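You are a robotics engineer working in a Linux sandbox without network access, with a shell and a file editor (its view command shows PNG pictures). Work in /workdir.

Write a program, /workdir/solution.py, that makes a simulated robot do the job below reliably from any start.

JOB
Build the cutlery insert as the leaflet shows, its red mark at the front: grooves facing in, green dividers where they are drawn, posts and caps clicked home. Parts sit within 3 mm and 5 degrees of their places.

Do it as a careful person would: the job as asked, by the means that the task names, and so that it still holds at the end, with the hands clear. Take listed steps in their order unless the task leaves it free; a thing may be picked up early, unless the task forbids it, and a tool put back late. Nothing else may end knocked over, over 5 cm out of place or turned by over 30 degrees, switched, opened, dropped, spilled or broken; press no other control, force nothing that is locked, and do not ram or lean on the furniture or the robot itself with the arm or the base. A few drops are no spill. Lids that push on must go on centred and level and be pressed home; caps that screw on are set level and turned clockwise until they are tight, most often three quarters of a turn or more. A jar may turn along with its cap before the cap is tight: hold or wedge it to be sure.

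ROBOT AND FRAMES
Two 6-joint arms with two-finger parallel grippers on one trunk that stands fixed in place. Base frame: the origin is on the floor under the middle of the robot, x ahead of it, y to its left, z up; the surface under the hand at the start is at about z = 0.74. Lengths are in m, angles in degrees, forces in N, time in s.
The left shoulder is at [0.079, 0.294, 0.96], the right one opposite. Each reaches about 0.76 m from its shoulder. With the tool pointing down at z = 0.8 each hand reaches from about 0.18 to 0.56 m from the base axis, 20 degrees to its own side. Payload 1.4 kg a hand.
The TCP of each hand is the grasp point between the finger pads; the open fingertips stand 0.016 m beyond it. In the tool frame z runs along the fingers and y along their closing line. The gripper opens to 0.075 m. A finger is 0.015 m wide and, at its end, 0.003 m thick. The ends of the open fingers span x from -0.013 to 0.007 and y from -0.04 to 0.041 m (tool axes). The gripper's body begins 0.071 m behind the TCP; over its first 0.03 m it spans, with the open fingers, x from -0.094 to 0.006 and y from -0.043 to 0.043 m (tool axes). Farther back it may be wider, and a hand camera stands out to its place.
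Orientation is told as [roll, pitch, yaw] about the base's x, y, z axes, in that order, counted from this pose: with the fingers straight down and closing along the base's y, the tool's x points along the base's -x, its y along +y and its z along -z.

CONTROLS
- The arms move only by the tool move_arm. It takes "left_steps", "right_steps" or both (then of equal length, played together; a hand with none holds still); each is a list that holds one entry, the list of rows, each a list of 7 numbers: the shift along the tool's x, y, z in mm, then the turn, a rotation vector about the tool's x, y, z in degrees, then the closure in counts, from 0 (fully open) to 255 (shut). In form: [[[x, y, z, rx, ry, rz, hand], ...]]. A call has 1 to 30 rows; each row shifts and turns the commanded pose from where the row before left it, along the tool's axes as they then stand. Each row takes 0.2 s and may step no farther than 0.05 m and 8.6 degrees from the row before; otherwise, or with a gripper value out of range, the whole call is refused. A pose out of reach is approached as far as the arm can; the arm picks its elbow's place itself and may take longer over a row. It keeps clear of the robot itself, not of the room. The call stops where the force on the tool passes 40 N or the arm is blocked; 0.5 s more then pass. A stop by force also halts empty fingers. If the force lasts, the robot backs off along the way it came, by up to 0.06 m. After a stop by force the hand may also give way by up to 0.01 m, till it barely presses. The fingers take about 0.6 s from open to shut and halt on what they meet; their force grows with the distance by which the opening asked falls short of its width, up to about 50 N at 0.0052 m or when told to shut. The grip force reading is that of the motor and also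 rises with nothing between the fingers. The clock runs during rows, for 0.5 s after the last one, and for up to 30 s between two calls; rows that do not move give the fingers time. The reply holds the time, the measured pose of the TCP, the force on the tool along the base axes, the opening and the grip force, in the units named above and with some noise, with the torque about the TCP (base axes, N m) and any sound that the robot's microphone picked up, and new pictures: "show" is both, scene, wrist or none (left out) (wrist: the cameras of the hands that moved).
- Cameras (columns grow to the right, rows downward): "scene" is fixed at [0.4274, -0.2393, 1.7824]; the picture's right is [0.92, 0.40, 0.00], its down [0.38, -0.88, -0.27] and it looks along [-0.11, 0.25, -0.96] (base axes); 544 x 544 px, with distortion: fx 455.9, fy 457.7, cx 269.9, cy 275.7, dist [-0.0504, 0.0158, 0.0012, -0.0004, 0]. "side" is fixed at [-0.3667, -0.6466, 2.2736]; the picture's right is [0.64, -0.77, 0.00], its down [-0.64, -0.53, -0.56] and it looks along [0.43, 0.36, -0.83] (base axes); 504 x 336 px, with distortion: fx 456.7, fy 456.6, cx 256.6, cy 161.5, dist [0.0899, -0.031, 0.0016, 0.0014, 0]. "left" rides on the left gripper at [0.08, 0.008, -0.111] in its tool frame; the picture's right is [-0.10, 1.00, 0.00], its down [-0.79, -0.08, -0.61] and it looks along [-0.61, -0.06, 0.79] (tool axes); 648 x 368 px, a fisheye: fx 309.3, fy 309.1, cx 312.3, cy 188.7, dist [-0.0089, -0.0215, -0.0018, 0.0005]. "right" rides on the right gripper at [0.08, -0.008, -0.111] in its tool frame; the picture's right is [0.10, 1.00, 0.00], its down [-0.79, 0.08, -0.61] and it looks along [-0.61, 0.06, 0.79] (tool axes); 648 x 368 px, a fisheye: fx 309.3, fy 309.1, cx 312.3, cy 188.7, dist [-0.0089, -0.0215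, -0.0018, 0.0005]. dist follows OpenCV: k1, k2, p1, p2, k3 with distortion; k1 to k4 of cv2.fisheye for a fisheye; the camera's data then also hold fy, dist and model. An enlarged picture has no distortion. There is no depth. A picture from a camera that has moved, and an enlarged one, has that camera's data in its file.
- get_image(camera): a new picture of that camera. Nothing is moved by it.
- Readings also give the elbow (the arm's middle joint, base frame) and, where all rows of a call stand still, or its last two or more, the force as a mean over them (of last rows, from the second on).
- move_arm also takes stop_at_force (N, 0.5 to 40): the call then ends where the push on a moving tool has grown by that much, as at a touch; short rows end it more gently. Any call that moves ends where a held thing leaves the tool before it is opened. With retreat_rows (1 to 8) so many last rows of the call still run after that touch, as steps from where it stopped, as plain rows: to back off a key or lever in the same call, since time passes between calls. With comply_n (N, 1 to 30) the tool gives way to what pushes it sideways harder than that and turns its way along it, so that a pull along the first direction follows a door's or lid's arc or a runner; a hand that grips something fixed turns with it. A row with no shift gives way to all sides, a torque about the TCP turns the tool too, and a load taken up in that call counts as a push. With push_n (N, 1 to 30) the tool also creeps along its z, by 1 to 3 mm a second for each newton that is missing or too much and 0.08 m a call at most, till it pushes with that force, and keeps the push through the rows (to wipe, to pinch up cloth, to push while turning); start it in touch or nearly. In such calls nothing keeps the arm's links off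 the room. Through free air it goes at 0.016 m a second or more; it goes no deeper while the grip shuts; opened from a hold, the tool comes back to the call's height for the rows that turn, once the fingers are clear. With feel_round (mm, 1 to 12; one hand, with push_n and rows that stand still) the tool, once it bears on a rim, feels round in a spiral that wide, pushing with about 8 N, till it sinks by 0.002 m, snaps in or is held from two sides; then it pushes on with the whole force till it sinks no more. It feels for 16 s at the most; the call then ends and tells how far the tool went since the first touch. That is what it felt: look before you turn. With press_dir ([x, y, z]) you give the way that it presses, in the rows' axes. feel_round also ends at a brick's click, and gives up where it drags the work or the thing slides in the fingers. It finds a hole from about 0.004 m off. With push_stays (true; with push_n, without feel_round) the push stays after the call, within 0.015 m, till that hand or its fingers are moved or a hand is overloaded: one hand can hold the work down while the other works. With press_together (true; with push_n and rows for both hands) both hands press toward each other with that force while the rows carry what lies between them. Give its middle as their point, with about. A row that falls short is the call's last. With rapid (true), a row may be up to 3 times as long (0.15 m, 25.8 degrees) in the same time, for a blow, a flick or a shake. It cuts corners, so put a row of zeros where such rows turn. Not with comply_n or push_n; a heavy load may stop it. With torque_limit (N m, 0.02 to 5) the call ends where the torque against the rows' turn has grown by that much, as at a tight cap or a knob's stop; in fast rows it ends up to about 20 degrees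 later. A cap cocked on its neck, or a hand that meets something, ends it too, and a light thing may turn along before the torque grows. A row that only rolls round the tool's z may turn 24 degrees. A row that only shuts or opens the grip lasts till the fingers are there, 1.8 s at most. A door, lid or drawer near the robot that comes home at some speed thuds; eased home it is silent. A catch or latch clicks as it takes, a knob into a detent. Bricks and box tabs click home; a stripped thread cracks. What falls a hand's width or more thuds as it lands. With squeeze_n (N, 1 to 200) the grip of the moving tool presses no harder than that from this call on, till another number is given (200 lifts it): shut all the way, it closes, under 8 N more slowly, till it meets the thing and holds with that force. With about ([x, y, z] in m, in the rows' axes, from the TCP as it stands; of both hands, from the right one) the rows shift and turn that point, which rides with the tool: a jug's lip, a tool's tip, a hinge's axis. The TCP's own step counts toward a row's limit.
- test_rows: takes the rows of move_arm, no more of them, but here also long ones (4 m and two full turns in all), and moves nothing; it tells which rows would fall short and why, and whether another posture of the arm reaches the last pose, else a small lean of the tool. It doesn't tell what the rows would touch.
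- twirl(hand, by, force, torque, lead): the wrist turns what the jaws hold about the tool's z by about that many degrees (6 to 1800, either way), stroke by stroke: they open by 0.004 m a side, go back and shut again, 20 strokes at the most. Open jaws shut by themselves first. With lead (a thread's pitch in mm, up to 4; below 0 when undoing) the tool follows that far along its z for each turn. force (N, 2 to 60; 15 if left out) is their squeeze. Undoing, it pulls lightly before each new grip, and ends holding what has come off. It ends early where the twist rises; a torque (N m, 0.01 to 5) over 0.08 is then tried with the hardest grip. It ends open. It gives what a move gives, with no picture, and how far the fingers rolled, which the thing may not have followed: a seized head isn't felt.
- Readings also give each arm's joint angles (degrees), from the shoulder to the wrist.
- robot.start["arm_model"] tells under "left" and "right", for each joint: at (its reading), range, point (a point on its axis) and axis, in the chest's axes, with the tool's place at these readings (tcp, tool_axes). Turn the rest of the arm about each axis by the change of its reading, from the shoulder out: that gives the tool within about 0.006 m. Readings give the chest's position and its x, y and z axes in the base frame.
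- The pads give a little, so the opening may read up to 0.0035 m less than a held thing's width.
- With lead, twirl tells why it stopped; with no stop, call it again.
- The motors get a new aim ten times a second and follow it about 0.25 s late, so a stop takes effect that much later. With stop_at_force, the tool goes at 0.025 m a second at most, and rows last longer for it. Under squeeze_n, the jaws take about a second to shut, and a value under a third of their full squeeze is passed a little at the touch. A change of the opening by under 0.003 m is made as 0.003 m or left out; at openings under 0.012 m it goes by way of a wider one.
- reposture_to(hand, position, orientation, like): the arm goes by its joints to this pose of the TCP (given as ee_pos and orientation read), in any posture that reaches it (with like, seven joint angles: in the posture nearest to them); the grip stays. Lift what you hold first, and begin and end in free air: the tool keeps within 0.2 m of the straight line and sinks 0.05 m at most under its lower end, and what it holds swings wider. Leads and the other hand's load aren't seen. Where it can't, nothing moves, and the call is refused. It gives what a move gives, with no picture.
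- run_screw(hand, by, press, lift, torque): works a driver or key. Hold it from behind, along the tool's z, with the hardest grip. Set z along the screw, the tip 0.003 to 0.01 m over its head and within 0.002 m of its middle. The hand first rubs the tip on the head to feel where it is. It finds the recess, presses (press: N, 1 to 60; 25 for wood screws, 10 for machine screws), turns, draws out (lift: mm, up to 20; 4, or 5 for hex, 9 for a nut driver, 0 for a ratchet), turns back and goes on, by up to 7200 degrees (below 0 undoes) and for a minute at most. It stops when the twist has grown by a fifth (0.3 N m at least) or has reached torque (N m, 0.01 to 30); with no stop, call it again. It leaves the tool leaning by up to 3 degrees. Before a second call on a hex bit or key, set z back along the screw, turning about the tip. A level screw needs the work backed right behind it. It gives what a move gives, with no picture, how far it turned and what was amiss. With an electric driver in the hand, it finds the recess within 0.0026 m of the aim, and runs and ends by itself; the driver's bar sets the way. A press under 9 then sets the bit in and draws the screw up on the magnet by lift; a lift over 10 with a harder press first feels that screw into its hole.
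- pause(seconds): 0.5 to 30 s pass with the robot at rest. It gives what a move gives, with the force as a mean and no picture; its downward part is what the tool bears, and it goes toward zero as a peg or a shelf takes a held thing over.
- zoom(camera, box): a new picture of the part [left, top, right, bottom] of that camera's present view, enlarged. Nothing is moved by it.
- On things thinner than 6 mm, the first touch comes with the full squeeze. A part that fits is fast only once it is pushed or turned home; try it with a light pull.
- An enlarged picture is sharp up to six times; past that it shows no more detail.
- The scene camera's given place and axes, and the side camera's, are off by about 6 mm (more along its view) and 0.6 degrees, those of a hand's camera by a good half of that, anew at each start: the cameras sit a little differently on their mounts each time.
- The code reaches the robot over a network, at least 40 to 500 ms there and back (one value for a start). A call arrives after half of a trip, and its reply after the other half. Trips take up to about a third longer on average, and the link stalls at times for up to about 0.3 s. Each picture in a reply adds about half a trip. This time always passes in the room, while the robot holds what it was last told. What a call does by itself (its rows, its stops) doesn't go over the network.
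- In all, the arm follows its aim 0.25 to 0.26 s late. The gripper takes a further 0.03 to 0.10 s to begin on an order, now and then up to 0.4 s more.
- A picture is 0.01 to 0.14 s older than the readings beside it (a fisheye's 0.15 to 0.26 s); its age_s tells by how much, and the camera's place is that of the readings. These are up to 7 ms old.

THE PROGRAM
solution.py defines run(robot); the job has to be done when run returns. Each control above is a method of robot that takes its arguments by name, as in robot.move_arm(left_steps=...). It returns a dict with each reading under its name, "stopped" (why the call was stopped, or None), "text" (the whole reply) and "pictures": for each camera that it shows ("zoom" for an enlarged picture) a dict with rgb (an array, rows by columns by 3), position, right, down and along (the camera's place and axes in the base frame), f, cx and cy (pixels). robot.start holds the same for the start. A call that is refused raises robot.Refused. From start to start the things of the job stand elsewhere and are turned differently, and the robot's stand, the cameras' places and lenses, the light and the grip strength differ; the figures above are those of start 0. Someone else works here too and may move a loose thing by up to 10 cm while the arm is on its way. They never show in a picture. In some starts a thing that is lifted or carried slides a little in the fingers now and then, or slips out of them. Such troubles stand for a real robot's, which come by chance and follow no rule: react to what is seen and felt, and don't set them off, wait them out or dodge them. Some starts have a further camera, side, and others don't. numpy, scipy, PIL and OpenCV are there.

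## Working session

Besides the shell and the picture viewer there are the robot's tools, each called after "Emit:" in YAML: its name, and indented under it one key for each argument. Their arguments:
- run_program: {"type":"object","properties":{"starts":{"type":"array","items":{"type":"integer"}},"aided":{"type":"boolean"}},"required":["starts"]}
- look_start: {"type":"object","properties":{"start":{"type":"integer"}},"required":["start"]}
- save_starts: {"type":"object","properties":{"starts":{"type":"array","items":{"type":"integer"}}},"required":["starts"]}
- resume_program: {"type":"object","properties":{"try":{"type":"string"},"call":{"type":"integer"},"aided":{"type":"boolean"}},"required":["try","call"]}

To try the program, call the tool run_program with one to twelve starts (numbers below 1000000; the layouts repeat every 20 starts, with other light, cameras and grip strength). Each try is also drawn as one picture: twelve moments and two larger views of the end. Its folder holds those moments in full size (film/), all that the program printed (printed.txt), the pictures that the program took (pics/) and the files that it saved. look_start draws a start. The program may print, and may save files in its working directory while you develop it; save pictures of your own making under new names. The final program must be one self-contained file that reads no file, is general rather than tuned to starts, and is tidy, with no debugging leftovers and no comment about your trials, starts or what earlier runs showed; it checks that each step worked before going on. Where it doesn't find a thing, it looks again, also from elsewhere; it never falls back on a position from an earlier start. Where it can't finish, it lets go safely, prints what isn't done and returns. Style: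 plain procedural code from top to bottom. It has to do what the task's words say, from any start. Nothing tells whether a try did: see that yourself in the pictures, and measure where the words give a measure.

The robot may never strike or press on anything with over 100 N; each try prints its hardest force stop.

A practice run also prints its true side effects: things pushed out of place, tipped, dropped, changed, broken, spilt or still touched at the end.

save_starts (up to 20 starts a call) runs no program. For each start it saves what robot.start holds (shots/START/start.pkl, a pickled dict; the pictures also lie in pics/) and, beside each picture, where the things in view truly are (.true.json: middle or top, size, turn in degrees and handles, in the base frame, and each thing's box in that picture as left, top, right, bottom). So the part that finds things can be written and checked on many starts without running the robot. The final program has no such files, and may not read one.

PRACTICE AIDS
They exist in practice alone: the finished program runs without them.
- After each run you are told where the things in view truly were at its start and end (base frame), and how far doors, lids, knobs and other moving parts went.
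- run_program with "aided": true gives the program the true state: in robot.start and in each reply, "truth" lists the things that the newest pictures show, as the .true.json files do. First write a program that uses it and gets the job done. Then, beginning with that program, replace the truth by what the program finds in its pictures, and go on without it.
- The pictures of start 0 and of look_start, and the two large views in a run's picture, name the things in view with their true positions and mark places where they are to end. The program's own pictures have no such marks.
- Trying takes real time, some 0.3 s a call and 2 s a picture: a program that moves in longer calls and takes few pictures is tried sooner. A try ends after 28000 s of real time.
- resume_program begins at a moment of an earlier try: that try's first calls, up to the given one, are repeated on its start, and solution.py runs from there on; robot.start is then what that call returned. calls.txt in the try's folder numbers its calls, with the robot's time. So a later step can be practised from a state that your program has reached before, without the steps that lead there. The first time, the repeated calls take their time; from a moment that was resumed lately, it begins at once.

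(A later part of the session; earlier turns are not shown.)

```bash
cd /workdir; cat src/10_frames.py src/20_shapes.py src/30_arm.py
```

```text
"""Builds the cutlery insert.

Everything is reckoned in the kit's frame: its origin lies under the middle of the base plate, on the
board, with x away from the red mark and z up. Lengths are in metres, joint angles in degrees.
"""
from contextlib import suppress
from functools import lru_cache
from itertools import islice, product
from operator import itemgetter
from random import Random
from types import SimpleNamespace

import cv2
import numpy as np
from numpy.linalg import inv, norm
from scipy.spatial.transform import Rotation

MM = 0.001
DEG = np.pi / 180
first = itemgetter(0)
world = SimpleNamespace(snaps=0, setbacks=0, busy=None)


class Trouble(Exception):
    """A step that could not be done."""


# ---------------------------------------------------------------- frames

def turn(axis, degrees):
    """Rotation matrices about the x, y or z axis."""
    return Rotation.from_rotvec(np.multiply.outer(degrees, np.eye(3)['xyz'.index(axis)]) * DEG).as_matrix()


def pose(position=(0, 0, 0), rotation=np.eye(3)):
    position, rotation = np.asarray(position, float), np.asarray(rotation)
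    frame = np.zeros(np.broadcast_shapes(position.shape[:-1], rotation.shape[:-2]) + (4, 4))
    frame[..., :3, :3], frame[..., :3, 3], frame[..., 3, 3] = rotation, position, 1
    return frame


def twist(six):
    return pose(six[..., :3], Rotation.from_rotvec(six[..., 3:]).as_matrix())


def untwist(frame):
    return np.r_[frame[:3, 3], Rotation.from_matrix(frame[:3, :3]).as_rotvec()]


def offset(goal, now):
    """Shift and turn from one frame to another, along the kit's axes."""
    return np.r_[goal[:3, 3] - now[:3, 3], Rotation.from_matrix(goal[:3, :3] @ now[:3, :3].T).as_rotvec()]


def apply(frame, points):
    return np.asarray(points) @ frame[:3, :3].T + frame[:3, 3]


def carried(doubt, frame):
    """The doubt of a twist about a frame, as that of a twist about the origin."""
    rotation = frame[:3, :3]
    adjoint = np.block([[rotation, np.cross(frame[:3, 3], rotation.T).T], [np.zeros((3, 3)), rotation]])
    return adjoint @ doubt @ adjoint.T


def raised(frame, height):
    return pose((0, 0, height)) @ frame


def spread(x, y, z, roll, pitch, yaw):
    """Six sizes given in millimetres and degrees."""
    return np.array([x * MM, y * MM, z * MM, roll * DEG, pitch * DEG, yaw * DEG])


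# ---------------------------------------------------------------- shapes (drawn in millimetres)

def rectangle(x0, x1, y0, y1):
    (x0, x1), (y0, y1) = sorted((x0, x1)), sorted((y0, y1))
    return np.array([[x0, y0], [x1, y0], [x1, y1], [x0, y1]], float)


def square(half):
    return rectangle(-half, half, -half, half)


def circle(radius):
    angles = np.arange(20) * np.pi / 10
    return radius * 1.008 * np.c_[np.cos(angles), np.sin(angles)]


def level(outline, z):
    return np.c_[outline, np.full(len(outline), z)] * MM


def rim(outline, z):
    """The edges round an outline at one height."""
    return np.stack([level(outline, z), np.roll(level(outline, z), -1, 0)], 1)


def uprights(outline, z0, z1):
    return np.stack([level(outline, z0), level(outline, z1)], 1)


def solid(outline, z0, z1, upper=None):
    """The six outward planes of a block between two rectangles."""
    low, high = level(outline, z0), level(outline if upper is None else upper, z1)
    sides = np.cross(np.roll(low, -1, 0) - low, high - low)
    normals = np.r_[sides / norm(sides, axis=1, keepdims=True), [[0, 0, -1], [0, 0, 1]]]
    return np.c_[normals, -(normals * np.r_[low, low[:1], high[:1]]).sum(1)]


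def dots(edges, spacing):
    """Points along edges."""
    return np.concatenate([np.linspace(a, b, int(norm(b - a) / spacing) + 2) for a, b in edges])


def shape(edges, solids, outline, z0, z1, marks=None):
    """What is seen of a part (edges), what it hides (solids), the room that it takes (hull, dots) and the
    edges that tell which way round it is (marks)."""
    frame = np.concatenate([rim(outline, z0), rim(outline, z1), uprights(outline, z0, z1)])
    return SimpleNamespace(edges=np.concatenate(edges), solids=np.array(solids), hull=solid(outline, z0, z1),
                           dots=dots(frame, 10 * MM), half=outline.max(0) * MM, top=z1 * MM, marks=marks,
                           middle=np.array((0, 0, (z0 + z1) / 2)) * MM)


def slab(length, thickness, bevel, grooves=(), groove_width=0, groove_depth=0, faces=()):
    """A wall or divider, 50 high, that runs along x; its origin is the middle of its lower edge."""
    def outline(inset):
        x, y, gap = length / 2 - inset, thickness / 2 - inset, groove_width / 2 + inset
        floor = thickness / 2 - groove_depth
        points = []
        for s in (-1, 1):
            points.append([s * x, s * y])
            for at in sorted(grooves if s in faces else (), reverse=s > 0):
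                points += [[at + s * gap, s * y], [at + s * gap, s * floor],
                           [at - s * gap, s * floor], [at - s * gap, s * y]]
            points.append([-s * x, s * y])
        return np.array(points)

    x, y = length / 2, thickness / 2
    cuts = [-x] + [at + s * groove_width / 2 for at in grooves for s in (-1, 1)] + [x]
    solids = [solid(rectangle(-x, x, -y + groove_depth * (-1 in faces), y - groove_depth * (1 in faces)), 2.2, 47.8)]
    for a, b in zip(cuts[::2], cuts[1::2]):
        solids += [solid(rectangle(a, b, -y, y), 2.2, 47.8),
                   solid(rectangle(a + bevel, b - bevel, bevel - y, y - bevel), 0, 50)]
    edges = [rim(outline(bevel), 50), rim(outline(0), 47.8), uprights(outline(0), 2.2, 47.8), rim(outline(bevel), 0)]
    marks = np.array([edge for edge in np.concatenate(edges) if abs(edge[:, 0]).max() < (x - 10) * MM and np.ptp(edge[:, 0]) < 0.015])
    return shape(edges, solids, rectangle(-x, x, -y, y), 0, 50, marks)


def post():
    """A corner post; its origin is the middle of the shoulder above its peg."""
    edges = [rim(square(7.2), 50), rim(square(3.7), -9), uprights(square(5), -6.8, 0)]
    solids = [solid(square(7.2), 0, 50), solid(square(3.2), 50, 57), solid(square(5), -6.8, 0), solid(square(3.7), -9, 0)]
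    for sx, sy in product((-1, 1), repeat=2):
        column = rectangle(5.3 * sx, 13 * sx, 5.3 * sy, 13 * sy)
        tip = rectangle(6.25 * sx, 12.05 * sx, 6.25 * sy, 12.05 * sy)
        edges += [rim(tip, 50), rim(column, 47.8), uprights(column, 0, 47.8), rim(column, 0)]
        solids += [solid(column, 0, 47.8), solid(tip, 0, 50)]
    return shape(edges, solids, square(13), -9, 57, np.concatenate(edges[1:3] + edges[3::4] + [rim(circle(3.5), 57)]))


def cap():
    solids = [solid(rectangle(-x, x, -y, y), 0, 10.4) for x, y in ((13.5, 3.6), (12.1, 7), (9.9, 9.9), (7, 12.1), (3.6, 13.5))]
    return shape([rim(circle(14), 0), rim(circle(14), 10.4)], solids, square(14), 0, 12, rim(circle(5.5)[::2], 0))


def plate():
    outline = rectangle(-122, 122, -152, 152)
    holes = [rim(square(5.3) + (108 * sx, 138 * sy), 10) for sx, sy in product((-1, 1), repeat=2)]
    return shape([rim(outline, 10)] + holes, [solid(outline, 0, 10)], outline, 0, 10)


def finger(side, opening):
    """Cross-sections of a finger in the tool's frame, from its root to its tip."""
    inner = side * opening / 2
    return [(rectangle(x, 7, inner, inner + side * thickness), z)
            for x, thickness, z in ((-98, 32, -70), (-98, 30, -56), (-57, 24, -42), (-29, 10, -10), (-9, 3, 16))]


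def hand_blocks(opening):
    """The fingers, the gripper's body, the wrist and the camera, each as two cross-sections."""
    blocks = [pair for side in (-1, 1) for pair in zip(finger(side, opening), finger(side, opening)[1:])]
    for outline, z0, z1 in ((rectangle(-96, 8, -44, 44), -101, -70), (rectangle(-80, -8, -36, 36), -200, -101),
                            (rectangle(-10, 80, -14, 14), -132, -116), (rectangle(72, 104, -24, 24), -138, -106)):
        blocks.append(((outline, z0), (outline, z1)))
    return blocks


def hand_solids(opening):
    return [solid(low, z0, z1, high) for (low, z0), (high, z1) in hand_blocks(opening)]


SHAPES = {
    'plate': plate(),
    'post': post(),
    'cap': cap(),
    'long wall': slab(261, 10, 0.95, (-69, 0, 69), 10.6, 4, (1,)),
    'short wall': slab(201, 10, 0.95, (-52, 0, 52), 6.6, 3, (1,)),
    'pale divider': slab(213, 10, 0.95, (-52, 0, 52), 6.6, 3, (-1, 1)),
    'green divider': slab(64, 6, 0.6),
}
COUNTS = {'post': 4, 'long wall': 2, 'short wall': 2, 'pale divider': 3, 'green divider': 5, 'cap': 4}
CLICKING = ('post', 'cap')
LINK_SOLIDS = {1: solid(rectangle(-45, 45, -55, 55), -45, 310), 2: solid(rectangle(-45, 290, -50, 50), -45, 105),
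               3: solid(rectangle(-50, 50, -50, 50), -110, 45)}


def spot(x, y, z=0, yaw=0):
    return pose(np.array([x, y, z]) * MM, turn('z', yaw))


RACKS = {
    'post': [spot(-105 + 62 * i, 192, 10) for i in range(4)],
    'long wall': [spot(30, 321), spot(30, 362)],
    'short wall': [spot(0, 239), spot(0, 280)],
    'pale divider': [spot(0, y) for y in (-280, -321, -362)],
    'green divider': [spot(-110 + 45 * i, -212, 0, 90) for i in range(5)],
}


LEAFLET = pose((0.222, 0, 0), turn('y', -60))
SURROUNDINGS = [solid(rectangle(-900, 900, -900, 900), -200, -12), solid(rectangle(-140, 193, -386, 386), -12, 0),
                solid(rectangle(-20, 300, -260, 260), -200, 0) @ inv(LEAFLET), solid(rectangle(-121, 97, 178, 206), 0, 10)]
SURROUNDINGS += [solid(rectangle(*row), 0, 14) for row in (  # the racks' pegs
    (-86, -62, 226, 375), (68, 84, 226, 293), (122, 138, 308, 375), (-121, 81, -198, -182), (-121, 81, -242, -226),
    (-86, -70, -375, -266), (70, 86, -375, -266))]
ROBOT_STAND = solid(rectangle(-300, 194, -470, 470), 0, 860)


def place_for(frame, entry=0, turns=(0,), final=False, leans=(0,)):
    """Where a part can go: it meets its slot or hole this much higher, and may be turned by any of the turns."""
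    return SimpleNamespace(frame=frame, entry=entry * MM, turns=turns, final=final, leans=leans)


def new_part(kind, frame, entry=0):
    """A part with its pose, the slack of that pose, and its home: the place where it last stood."""
    slack = {'plate': np.zeros(6), 'post': spread(0.8, 0.8, 0.4, 0.7, 0.7, 1),
             'cap': spread(2, 2, 0.4, 0.3, 0.3, 0.3)}.get(kind, spread(0.8, 0.8, 0.4, 0.7, 0.2, 0.3))
    return SimpleNamespace(kind=kind, shape=SHAPES[kind], pose=frame, slack=slack, home=place_for(frame, entry),
                           fallen=False, clicked=False, done=False)


# ---------------------------------------------------------------- the arms' geometry

SIDE = {'left': 1, 'right': -1}
DOWN = np.diag([-1., 1, -1])
UPPER_ARM, FOREARM, WRIST, TOOL = 0.264, (0.245, 0.06), 0.074, (0.044, 0, 0.1663)
LIMITS = np.array([[-148, -88, 2, -88, 2, -118], [173, 118, 175, 88, 178, 118]])
STIFFNESS = np.array([80, 80, 80, 10, 10, 10]) * DEG
FRICTION = np.array([0.25, 0.95, 0.6, 0.55, 0.55, 0.5])
SCATTER = spread(0.5, 0.5, 0.5, 0.12, 0.12, 0.12)


def links(hand, q):
    """The frames of the six links and of the tool, in the robot's frame."""
    s = SIDE[hand]
    frame, frames = np.eye(4), []
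    for shift, axis, angle in (((0.06, 0.3 * s, 0.96), 'z', -s * q[0]), ((0.02, 0, 0), 'y', q[1]),
                               ((0, 0, UPPER_ARM), 'y', q[2] - 90), ((FOREARM[0], 0, FOREARM[1]), 'y', q[3] - 90),
                               ((0, 0, -WRIST), 'x', s * (q[4] - 90)), ((0, 0, 0), 'z', s * q[5])):
        frame = frame @ pose(shift, turn(axis, angle))
        frames.append(frame)
    return np.array(frames + [frame @ pose(DOWN @ TOOL, DOWN)])


def jacobian(hand, frames, point):
    """Shift and turn of a point of the tool for a degree of each joint."""
    s = SIDE[hand]
    axes = frames[range(6), :3, [2, 1, 1, 1, 0, 2]] * np.array([-s, 1, 1, 1, s, s])[:, None]
    return np.c_[np.cross(axes, point - frames[:6, :3, 3]), axes].T * DEG


def solve_joints(hand, tools):
    """Joint angles for tool frames in the robot's frame; the elbow is straight where they are out of reach."""
    s = SIDE[hand]
    x, y, z = np.moveaxis(tools[..., :3, :3], -1, 0)
    wrist = tools[..., :3, 3] - tools[..., :3, :3] @ TOOL - (0.06, 0.3 * s, 0.96)
    heading = np.arctan2(wrist[..., 1], wrist[..., 0])
    ahead = np.stack([np.cos(heading), np.sin(heading), 0 * heading], -1)
    lean = np.arctan2((z * ahead).sum(-1), -z[..., 2])
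    q5 = 90 + s * np.arcsin(np.clip(np.cross(ahead, z)[..., 2], -1, 1)) / DEG
    axis5 = ahead * np.cos(lean)[..., None] + np.multiply.outer(np.sin(lean), (0, 0, 1))
    q6 = s * np.arctan2(-(y * axis5).sum(-1), -(x * axis5).sum(-1)) / DEG
    out = (wrist * ahead).sum(-1) - 0.02 - WRIST * np.sin(lean)
    up = wrist[..., 2] + WRIST * np.cos(lean)
    a, b = UPPER_ARM, norm(FOREARM)
    bend = np.arccos(np.clip((out ** 2 + up ** 2 - a * a - b * b) / (2 * a * b), -1, 1))
    q2 = (np.arctan2(out, up) - np.arctan2(b * np.sin(bend), a + b * np.cos(bend))) / DEG
    q3 = (bend + np.arctan2(FOREARM[1], FOREARM[0])) / DEG
    return np.stack([-s * heading / DEG, q2, q3, 180 - lean / DEG - q2 - q3, q5, q6], -1)


def joint_room(q):
    """Degrees left to the nearest joint limit or to a nearly straight elbow."""
    return np.minimum(np.minimum(q - LIMITS[0], LIMITS[1] - q).min(-1), q[..., 2] - 28)


def read_tool(reply, hand):
    rotation = Rotation.from_euler('xyz', reply[hand + '_orientation'], degrees=True).as_matrix()
    return pose(reply[hand + '_ee_pos'], rotation @ DOWN)


def read_joints(reply, hand):
    """The rounded joint readings, made finer with those of the tool and the elbow."""
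    q = np.delete(reply[hand + '_joint angles'], 2).astype(float)
    frames = links(hand, q)
    weight = 1 / spread(0.1, 0.1, 0.1, 0.045, 0.045, 0.045)
    slopes = np.r_[jacobian(hand, frames, frames[6, :3, 3]) * weight[:, None],
                   jacobian(hand, frames, frames[2, :3, 3])[:3] * [1, 1, 0, 0, 0, 0] / (0.2 * MM), np.eye(6) / 0.035]
    misses = np.r_[offset(read_tool(reply, hand), frames[6]) * weight,
                   (reply[hand + '_elbow'] - frames[2, :3, 3]) / (0.2 * MM), np.zeros(6)]
    return q + np.linalg.lstsq(slopes, misses, rcond=None)[0]


# ---------------------------------------------------------------- where a hand truly is
# A Kalman filter learns each arm's errors from its camera's views of the kit.

BASE, ZEROS, SAG, PLAY, MOUNT, LOCAL = slice(0, 6), slice(6, 12), slice(12, 18), slice(18, 24), slice(24, 30), slice(30, 36)
LOCAL_SPREAD = spread(0.7, 0.7, 0.7, 0.15, 0.15, 0.15)
ERROR_SPREAD = np.r_[spread(12, 12, 8, 0.4, 0.4, 1), [1.5, 1.5, 1.5, 2, 2, 2], [0, 0.15, 0.15, 0.7, 1.5, 0],
                     [0.06, 0, 0, 0.15, 0.15, 0.15], spread(0.7, 0.7, 0.7, 0.4, 0.4, 0.4), LOCAL_SPREAD]
FIRST_PLAY = 0.12


def new_arm(hand, start):
    tool = read_tool(start, hand)
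    errors = np.zeros(36)
    errors[PLAY][0] = FIRST_PLAY
    return SimpleNamespace(hand=hand, q=read_joints(start, hand), aim=tool, slack=np.zeros(6),
                           lead=np.array([-FRICTION, FRICTION]), closure=0, opening=start[hand + '_grip_width'],
                           mount=inv(tool) @ camera_frame(start['pictures'][hand]), errors=errors,
                           doubt=np.diag(ERROR_SPREAD ** 2), part=None, held=None, width=0)


def weight_torques(hand, q):
    """Rough torques of the arm's own weight on its joints."""
    frames = links(hand, q)
    at = frames[:, :3, 3]
    masses = ((1.2, 2, (at[1] + at[2]) / 2), (1.0, 3, (at[2] + at[3]) / 2), (0.45, 4, at[4]),
              (0.9, 6, apply(frames[6], (-0.044, 0, -0.11))))
    return sum(-9.81 * mass * jacobian(hand, frames, point)[2] / DEG * (np.arange(6) < joints)
               for mass, joints, point in masses)


def joint_errors(arm, q, errors, torques):
    resting = np.where(abs(torques) > 0.1, np.sign(torques), arm.slack)
    return errors[ZEROS] + errors[SAG] * torques + errors[PLAY] * resting


def true_tool(arm, q=None, errors=None, torques=None):
    """The tool's frame in the kit's frame."""
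    q = arm.q if q is None else q
    errors = arm.errors if errors is None else errors
    torques = weight_torques(arm.hand, q) if torques is None else torques
    tool = links(arm.hand, q + joint_errors(arm, q, errors, torques))[6]
    return twist(errors[BASE]) @ world.base @ tool @ twist(errors[LOCAL])


def true_camera(arm, errors=None, torques=None):
    errors = arm.errors if errors is None else errors
    return true_tool(arm, None, errors, torques) @ twist(errors[MOUNT]) @ arm.mount


def camera_slopes(arm):
    """How the camera's frame depends on each error."""
    torques = weight_torques(arm.hand, arm.q)
    back = inv(true_camera(arm, None, torques))
    return np.array([untwist(back @ true_camera(arm, arm.errors + step, torques)) for step in np.eye(36) * 1e-5]).T / 1e-5


def learn_camera(arm, seen, doubt):
    """Takes in where the camera was seen to be."""
    before = arm.errors
    for _ in range(2):
        slopes = camera_slopes(arm)
        gain = arm.doubt @ slopes.T @ inv(slopes @ arm.doubt @ slopes.T + doubt)
        arm.errors = before + gain @ (untwist(inv(true_camera(arm)) @ seen) + slopes @ (arm.errors - before))
    arm.doubt = arm.doubt - gain @ slopes @ arm.doubt
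    arm.doubt = (arm.doubt + arm.doubt.T) / 2


def joints_for(arm, tools):
    """The joint readings at which the tool is truly at these frames."""
    tools = inv(twist(arm.errors[BASE]) @ world.base) @ tools @ inv(twist(arm.errors[LOCAL]))
    q = solve_joints(arm.hand, tools)
    near = q if q.ndim == 1 else arm.q
    return q - joint_errors(arm, near, arm.errors, weight_torques(arm.hand, near - arm.errors[ZEROS]))


def shoulder(arm):
    return apply(twist(arm.errors[BASE]) @ world.base, (0.06, 0.3 * SIDE[arm.hand], 0.96))


def take_readings(reply):
    world.reply = reply
    world.snaps += any(sound in reply['text'] for sound in ('snap', 'click'))
    for arm in world.arms.values():
        q = read_joints(reply, arm.hand)
        arm.slack = np.clip(arm.slack - (q - arm.q) / FIRST_PLAY * (abs(q - arm.q) > 0.03), -1, 1)
        kept = np.ones(36)
        kept[LOCAL] = np.exp(-norm(q - arm.q) / 25)
        arm.errors = arm.errors * kept
        arm.doubt = arm.doubt * np.outer(kept, kept) + np.diag((1 - kept ** 2) * ERROR_SPREAD ** 2)
        arm.q, arm.opening = q, reply[arm.hand + '_grip_width']
        if arm.part:
            arm.part.pose = true_tool(arm) @ arm.held
```

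```bash
cd /workdir; cat src/80_handle.py src/85_caps.py
```

```text
# ---------------------------------------------------------------- taking and placing a part

AIMS = 0.9 * MM * np.array([(0, 0), (0, 0), (1, 0), (-1, 0), (0, 1), (0, -1), (1, 1), (-1, -1), (1, -1), (-1, 1),
                            (2, 0), (-2, 0), (0, 2), (0, -2)])


def both_views(arm, part):
    """The part as the idle hand and this hand see it."""
    return [look(other(arm), part_room(part, raised(part.pose, -0.02), 0.06)), look(arm)]


def check_hold(arm):
    """Measures with both hands' cameras how the part lies in the fingers."""
    part, doubts = arm.part, (spread(1.2, 0.7, 1.2, 1, 1.5, 1), spread(5, 1.5, 5, 3, 8, 3), spread(12, 1, 12, 2, 20, 2))
    if arm.opening < 2 * MM:
        raise Trouble(f'the {part.kind} has slipped out of the fingers')
    if not fit_part(part, both_views(arm, part), [(part.pose, true_tool(arm), doubt) for doubt in doubts]):
        raise Trouble(f'the {part.kind} is not to be seen in the fingers')
    arm.held = inv(true_tool(arm)) @ part.pose


def check_place(arm, part):
    """Measures where a part is: with this hand's camera, and with the others if it is hidden from that."""
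    views, doubts = [], [spread(1, 1, 0.3, 0.7, 0.7, 1.5), spread(5, 5, 0.3, 0.7, 0.7, 1.5)]
    if part.pose[2, 2] < 0.99 or holder():
        sway = min(0.05 / part.shape.half[0], 1.5)
        doubts = [spread(1.5, 1.5, 1.5, 1.5, sway, sway)]
    for camera in (arm.hand, other(arm).hand, 'scene'):
        views.append(view_from(camera, part_room(part, part.pose, 0.06)) if views else look(arm))
        if sum(len(visible_edges(view, [part], np.eye(4))[0]) for view in views) >= 20:
            if fit_part(part, views, [(part.pose, part.pose, doubt) for doubt in doubts], 0.4):
                return
            raise Trouble(f'the {part.kind} is not where it was')


def grasp(part, way, goal):
    """Closes a hand that hovers near a part on it, with the tool at the goal."""
    arm = way.arm
    glide(arm, goal)
    look(arm)
    steer(arm, goal, np.eye(4), np.diag(1 / spread(1, 1, 1.2, 1.5, 1.5, 1.5)))
    set_fingers(arm, 0)
    note('gripped', round(arm.opening / MM, 1), mmdeg(untwist(inv(goal) @ true_tool(arm))))
    if abs(arm.opening / MM - way.width + 1.5) > 3.5:
        set_fingers(arm, way.opening)
        glide(arm, drawn_off(true_tool(arm), part.pose, 0.04), 0.008, False)
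        raise Trouble(f'the fingers missed the {part.kind}')
    error = untwist(inv(true_tool(arm)) @ goal)
    arm.part, arm.width, arm.held = part, way.width, twist(error * (1, 0, 1, 0, 1, 0)) @ inv(way.grip)


def take(part, way):
    """Takes a part from where it stands or lies."""
    arm, start = way.arm, part.pose
    watch(other(arm))
    set_fingers(arm, way.opening)
    height = part.shape.top - way.grip[2, 3] + 0.03 if start[2, 2] > 0.98 else 0.05
    travel(arm, joints_for(arm, drawn_off(start @ way.grip, start, max(height, 0.02))))
    check_place(arm, part)
    grasp(part, way, part.pose @ way.grip)
    glide(arm, drawn_off(true_tool(arm), start, 0.028), 0.006)
    check_hold(arm)


def hand_over(part, carry):
    """Passes the held part to the other hand in mid-air."""
    giver, arm, back = carry.giver.arm, carry.arm, pose((0, 0, -0.06))
    watch(arm)
    travel(giver, joints_for(giver, carry.meeting @ inv(giver.held)))
    check_hold(giver)
    set_fingers(arm, carry.opening)
    travel(arm, joints_for(arm, part.pose @ carry.grip @ back))
    close_up(part)
    check_place(arm, part)
    grasp(part, carry, part.pose @ carry.grip)
    giver.part = None
    set_fingers(giver, carry.giver.opening)
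    glide(giver, true_tool(giver) @ back, 0.008)
    watch(giver)
    check_hold(arm)


def height_over(part, frame):
    """How far the higher end of the part stands above a frame."""
    half = part.shape.half[0]
    return apply(part.pose, [(-half, 0, 0), (half, 0, 0)])[:, 2].max() - frame[2, 3]


def land(arm, mouth, depth):
    """Lines the held part up over the mouth and lowers it by the shoulder alone."""
    half = arm.part.shape.half[0]
    down = point_slopes(arm, arm.held[:3, 3])[:3, 1]
    shear = np.eye(6)
    shear[:2, 2] = -down[:2] / down[2]
    axes = np.kron(np.eye(2), turn('z', -np.arctan2(mouth[1, 0], mouth[0, 0]) / DEG))
    weights = np.diag(1 / spread(0.55, 0.55, 1.8, 1.2, min(1.2, 0.07 / half), min(1.2, 0.035 / half))) @ axes @ shear
    if arm.part.kind == 'cap':
        weights[5] = 0
    hover = pose(down / down[2] * (4 * MM + half / 100 + 5 * MM * norm(mouth[:2, 2]))) @ mouth
    for _ in range(4):
        if steer(arm, hover, arm.held, weights):
            break
        look(arm)
    note('hover', axes @ shear @ mmdeg(offset(mouth, arm.part.pose)), arm.q.round())
    for extra in (0, 0.003, 0.005):
        follow(arm, [arm.q + np.eye(6)[1] * (mouth[2, 3] - depth - extra - arm.part.pose[2, 3]) / down[2]], False)
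        note('landed', round(-height_over(arm.part, mouth) / MM, 1), mmdeg(offset(mouth, arm.part.pose)), world.reply[arm.hand + '_contact_force'])
        if height_over(arm.part, mouth) < -0.6 * depth:
            break


def enter(carry):
    """Brings the held part's lower end into its slots or hole, aiming a little aside if it lands on the rim."""
    arm, depth = carry.arm, min(carry.place.entry * 0.8, 7 * MM)
    for aim in AIMS:
        glide(arm, raised(carry.mouth, 0.007) @ inv(arm.held))
        check_hold(arm)
        land(arm, pose((*aim, 0)) @ carry.mouth, depth)
        check_hold(arm)
        note('seen in', round(-height_over(arm.part, carry.mouth) / MM, 1), mmdeg(offset(carry.mouth, arm.part.pose)))
        if height_over(arm.part, carry.mouth) < -0.36 * depth:
            return
        glide(arm, raised(true_tool(arm), 0.016), 0.006, False)
        check_hold(arm)
    raise Trouble(f'the {arm.part.kind} does not go in')


def lead_for_push(arm, point, slant=0):
    """By how much each joint has to be led for a point of the tool to push down with a newton, and a little ahead."""
    force = np.r_[slant * true_tool(arm)[:2, 2], -1]
    return force @ point_slopes(arm, point)[:3] / DEG / STIFFNESS


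def press(arm, point, forces):
    """Gives short pushes with a point of the tool, each harder than the last. Tells whether something snapped home."""
    start, lead, snaps = arm.q, lead_for_push(arm, point, 0.3), world.snaps
    for force in forces:
        rows = rows_needed(untwist(inv(links(arm.hand, start)[6]) @ links(arm.hand, start + lead * force)[6]) * 1.05)
        ramp = [start + lead * f for f in np.linspace(0, force, max(rows, 4) + 1)]
        with suppress(Trouble):  # a far push may count as a blocked arm, which ends it as well
            send(arm, ramp[1:] + ramp[::-1])
        note('pressed', force, rows, world.snaps > snaps, world.reply[arm.hand + '_contact_force'], (arm.q - start).round(1))
        if world.snaps > snaps:
            break
    return world.snaps > snaps


def right_up(carry):
    """Stands a leaning part up in the mouths of its slots between loosening fingers, so that it slides in."""
    arm, tool = carry.arm, true_tool(carry.arm)
    close_up(arm.part); part = arm.part
    arm.part = None
    near = -np.sign(tool[0, 1])
    tip = apply(tool, np.array([-1, near * carry.width / 2, 16]) * MM)
    push = carry.end[0, 3] - carry.width / 2 * MM + 1.5 * MM - tip[0]

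    def step(share, tilt):
        opening = max(carry.width, 10) + 13 * share
        return opening, pose(tip + (push * share, 0, 0), turn('y', -tilt * share) @ tool[:3, :3]) @ pose(
            np.array([1, -near * opening / 2, -16]) * MM)

    tilt = min(range(0, 21, 2), key=lambda tilt: strain(arm, step(1, tilt)[1]) + tilt / 2)
    for share in (0.25, 0.5, 0.75, 1):
        opening, goal = step(share, tilt)
        set_fingers(arm, opening)
        glide(arm, goal, 0.003, False)
        note('right_up', tilt, round(push / MM), mmdeg(offset(goal, true_tool(arm))), arm.q.round())
        close_up(part)
    steer(arm, goal, np.eye(4), np.diag(1 / spread(1, 3, 3, 3, 3, 3)))


def put(part, carry):
    arm, place = carry.arm, carry.place
    travel(arm, joints_for(arm, raised(carry.mouth, 0.02) @ inv(arm.held)))
    check_hold(arm)
    if not place.entry:
        glide(arm, raised(carry.end, 0.004) @ inv(arm.held))
        look(arm)
        steer(arm, raised(carry.end, 0.004), arm.held, np.diag(1 / spread(2, 2, 2, 0.7, 0.7, 4)))
        glide(arm, raised(carry.end, -0.001) @ inv(arm.held), 0.005, False)
    else:
        snaps = world.snaps
        enter(carry)
        if carry.lean:
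            right_up(carry)
        elif part.kind not in CLICKING:
            glide(arm, raised(carry.release, -0.002) @ inv(arm.held), 0.005, False)
        elif place.final:
            part.clicked = world.snaps > snaps or press(arm, arm.held[:3, 3], (20, 26, 32))
    note('seated', mmdeg(offset(carry.end, part.pose)), world.reply[arm.hand + '_contact_force'])
    arm.part, part.home, part.fallen = None, place_for(carry.end, place.entry / MM, final=place.final), False
    set_fingers(arm, opening_for(carry.width))
    tool = true_tool(arm)
    glide(arm, raised(tool, max(part.pose[2, 3] + part.shape.top + 0.03 - tool[2, 3], 0.005)))
    check_put(arm, part)


def check_put(arm, part):
    """Measures where a part has come to rest."""
    last, end = part.pose, part.home.frame
    part.pose, loose, wide = end, spread(2, 2, 3, 2, 2, 2), spread(3, 3, 12, 6, 5, 3)
    close = spread(0.5, 0.5, 2, 0.5, 0.6, 0.3) if part.home.entry else spread(1.5, 1.5, 0.5, 0.3, 0.3, 1.5)
    if not fit_part(part, both_views(arm, part), [(end, end, close), (last, last, loose), (end, end, wide), (last, last, wide)], 0.35):
        raise Trouble(f'the {part.kind} is not where it was put')
    note('put', part.kind, mmdeg(offset(part.pose, end)))


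def move(part, carry):
    checkpoint()
    note('carry', part.kind, carry.arm.hand, round(carry.cost, 1), 'lean', carry.lean, 'w', carry.width, 'grip', carry.grip[:3, 3] / MM, Rotation.from_matrix(carry.grip[:3, :3] @ DOWN).as_euler('ZYX', True), 'to', carry.end[:2, 3] / MM)
    world.busy = part
    if not holder():
        take(part, carry.giver or carry)
    if carry.giver:
        note('! handover', carry.giver.width, mmdeg(untwist(carry.giver.grip)).round(), mmdeg(untwist(carry.meeting)).round())
        hand_over(part, carry)
    put(part, carry)


# ---------------------------------------------------------------- working with the shut fingertips

def top_of(part):
    """The middle of a part's upper side, whichever that is."""
    return apply(part.pose, (0, 0, part.shape.top * (part.pose[2, 2] > 0)))


def plan_touch(part, way=(0, 0, 0)):
    """The handiest way to bring the fingertips down on the part's top, or behind its far rim to draw it some way.

    A post is touched with its stud between them. Gives the arm, the point of its tool that touches and the
    tool's frames over the part, at it and at the end of the way; or None.
    """
    options, stud = [], part.kind == 'post'
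    top = top_of(part) - (0, 0, stud * MM)
    for arm, yaw, tilt, roll, beyond in product(world.arms.values(), (0, -15, 15), range(2, 58, 5),
                                                (0,) if stud else (0, -90, 90), (22, 19, 17) if any(way) else (0,)):
        ahead = top - shoulder(arm)
        heading = np.arctan2(ahead[1], ahead[0]) / DEG + yaw
        tip = np.array([-1 if roll else 6 - 2.5 * stud, np.sign(roll) * 3, 16]) * MM
        tool = tool_frame(top + turn('z', heading)[:, 0] * beyond * MM, heading, tilt)
        tool = tool @ pose(rotation=turn('z', -roll)) @ pose(-tip)
        tools = pose([(0, 0, 0.02), (0, 0, -beyond * MM / 6), np.add(way, (0, 0, -beyond * MM / 6))]) @ tool
        cost = strain(arm, tools).max() + (tilt / 30) ** 2 + abs(yaw) / 30 + abs(roll) / 90 - beyond / 2
        if cost < np.inf and turn('z', heading)[:, 0] @ way <= -0.5 * norm(way):
            options.append((cost, arm, tip, tools))
    for _, arm, tip, tools in sorted(options, key=first):
        if clearance(raised(tools, 0.003), hand_dots(0), part).min() > 1.5 * MM:
            return arm, tip, tools
    return None


def touch(part, way=(0, 0, 0)):
    """Brings the shut fingertips to the part. Gives the arm and the point of its tool that touches."""
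    plan, world.busy = plan_touch(part, way), part
    if not plan:
        raise Trouble(f'no fingertip reaches the {part.kind}')
    (arm, tip, tools), top = plan, top_of(part)
    note('touch', part.kind, arm.hand, joints_for(arm, tools[1]).round(), (apply(tools[1], tip) - top) / MM)
    watch(other(arm))
    set_fingers(arm, 14 if part.kind == 'post' else 0)
    travel(arm, joints_for(arm, tools[0]))
    check_place(arm, part)
    shift = pose(top_of(part) - top)
    hover = raised(shift @ tools[0], -0.016)
    glide(arm, hover)
    look(arm)
    if part.kind == 'post':
        steer(arm, raised(hover, -0.006), np.eye(4), np.diag(1 / spread(1, 1, 1.3, 3, 3, 3)))
        set_fingers(arm, 0)
        note('stud', arm.opening / MM, mmdeg(offset(shift @ tools[1], true_tool(arm))))
        if abs(arm.opening - 6 * MM) > 3 * MM:
            raise Trouble("the fingers missed the post's stud")
    else:
        steer(arm, hover, np.eye(4), np.diag(1 / spread(1, 1, 2, 3, 3, 3)))
        glide(arm, raised(shift @ tools[1], -0.002), 0.004, False)
    return arm, tip


def drag(cap, way):
    """Draws a cap over the board with the fingertips on its far rim."""
    checkpoint()
    arm, tip = touch(cap, way)
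    start = true_tool(arm)
    close_up(cap)
    push = 1.5 * lead_for_push(arm, tip)
    shares = np.linspace(0, 1, int(norm(way) / 0.005) + 2)
    follow(arm, [joints_for(arm, pose(way * share) @ start) + push for share in shares], False)
    moved = apply(true_tool(arm), tip) - apply(start, tip)
    note('dragged', way / MM, moved / MM, world.reply[arm.hand + '_contact_force'])
    close_up(cap)
    glide(arm, raised(true_tool(arm), 0.025), 0.006, False)
    guesses = [pose(moved * (share, share, 0)) @ cap.pose for share in (1, 0.7, 0.4, 0)]
    if not fit_part(cap, both_views(arm, cap), [(guess, guess, spread(5, 5, 0.1, 0.1, 0.1, 0.1)) for guess in guesses]):
        raise Trouble('the cap is not where it was drawn')
    cap.home = place_for(cap.pose)
    note('cap at', cap.pose[:3, 3] / MM)


# ---------------------------------------------------------------- the caps and the leaflet

def flat_picture(view, frame, x, y):
    """What the view shows on a grid in a frame's xy plane."""
    pixels = to_pixels(view.picture, apply(inv(view.frame) @ frame, np.stack([x, y, 0 * x], -1))).astype(np.float32)
    return cv2.remap(view.tone, pixels[..., 0], pixels[..., 1], cv2.INTER_LINEAR)


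ANY_TURN = range(0, 360, 15)
PARKING = [place_for(spot(*at), 0, ANY_TURN) for at in [(-178, y, -12) for y in (-180, -110, -40, 40, 110, 180)]
           + [(140, y, 0) for y in (-275, -205, 205, 270)]]


def shoulder_distance(frame):
    return min(norm((frame[:3, 3] - shoulder(arm))[:2]) for arm in world.arms.values())


def park(cap):
    """Carries a cap to a free spot near the robot, or draws it to where it can be taken. Tells whether there was a way."""
    spots = [place for place in PARKING if shoulder_distance(place.frame) < 0.56 and is_free(place, cap)]
    ways = ways_to_take(cap)
    options = [(carry.cost + norm(carry.end[:3, 3] - cap.pose[:3, 3]) + 2 * (carry.end[0, 3] > 0), carry)
               for place in spots for carry in islice(carries(cap, ways, place), 1)]
    if ways and not options:
        options = handovers(cap, ways, [(0, place) for place in spots])
    if options:
        move(cap, min(options, key=first)[1])
        return True
    for goal in [spot(146, y) for y in range(-160, 161, 20)]:
        way, ways = (goal[:3, 3] - cap.pose[:3, 3]) * (1, 1, 0), ways_to_hold(cap, goal, usual_grips('cap'))
        costs = [carry.cost for place in spots[::2] for carry in islice(carries(cap, ways, place), 1)]
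        options += [(min(costs) + norm(way) / 0.012, way)] if costs else []
    for _, way in sorted(options, key=first):
        if not holder() and plan_touch(cap, way):
            drag(cap, way)
            return True
    return False


def gather_caps():
    """Parks one more cap that is in the way, has tipped, or is too far to take over the walls. Tells if there was none."""
    caps = [part for part in world.parts if part.kind == 'cap' and not part.home.final]
    caps = [cap for cap in caps if shoulder_distance(cap.home.frame) > 0.575 or cap.home.frame[2, 2] < 0.9
            or (abs(cap.home.frame[:2, 3]) < (0.14, 0.17)).all()]
    caps.sort(key=lambda cap: (cap is not world.busy, shoulder_distance(cap.pose)))
    return not any(park(cap) for cap in caps if not holder() or holder().part is cap)


def read_leaflet(view):
    """The places of the green dividers in the leaflet's drawing from above, or None if the view doesn't show them."""
    scale, step = 0.281, 0.5
    x, y = np.mgrid[-30:120:step, -270:10:step] * MM
    u, v = np.mgrid[-130:130:step / scale, -160:160:step / scale]
    walls = (abs(u) < 113) & (abs(v) < 143) & ((abs(u) > 103) | (abs(v) > 133))
    posts = np.hypot(abs(u) - 108, abs(v) - 138) < 14
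    pales = (abs(u) < 103) & (abs(v) < 80) & (abs((v + 34.5) % 69 - 34.5) < 5)
    drawing = cv2.GaussianBlur(-np.maximum(walls | posts, 0.5 * pales).astype(np.float32), (0, 0), 1)
    matches = []
    for angle in range(-6, 7):
        picture = flat_picture(view, pose((0.222, -0.135, 0), turn('z', angle)) @ pose((-0.222, 0.135, 0)) @ LEAFLET, x, y)
        matches.append((*cv2.minMaxLoc(cv2.matchTemplate(picture[..., 0], drawing, cv2.TM_CCOEFF_NORMED))[1::2], picture))
    likeness, (column, row), picture = max(matches, key=first)
    light, _, green = np.moveaxis(picture[row:row + u.shape[0], column:column + u.shape[1]], 2, 0)
    ink, slots = green - light, list(product((52, 0, -52), (103.5, 34.5, -34.5, -103.5)))
    marks = np.array([np.median(ink[(abs(u - a) < 3) & (abs(v - b) < 20)]) - np.median(ink[(abs(abs(u - a) - 22) < 6) & (abs(v - b) < 20)])
                      for a, b in slots])
    order = np.argsort(-marks)
    note('leaflet', round(likeness, 2), marks)
    if likeness > 0.6 and marks[order[4]] > 0.15 and marks[order[5]] < 0.4 * marks[order[4]]:
        return [slots[i] for i in sorted(order[:5])]
    return None


def green_places():
    """Reads from the leaflet where the green dividers go, counted from the plate's red mark."""
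    x, y = np.meshgrid((-0.118, -0.116, 0.116, 0.118), (-0.006, 0, 0.006))
    _, warm, green = flat_picture(view_from('scene', box_corners(np.eye(4), x[0], y[:, 0], (0.01,))), pose((0, 0, 0.01)), x, y).T
    facing = -np.sign(((warm - green) * x.T).sum())
    for camera in ('scene', *SIDE):
        free_view(camera)
        slots = read_leaflet(view_from(camera, box_corners(LEAFLET, (-0.03, 0.12), (-0.27, 0.01), (0,))))
        if slots:
            return sorted(((x * facing, y * facing) for x, y in slots), reverse=True)
    raise Trouble('the leaflet cannot be read')
```

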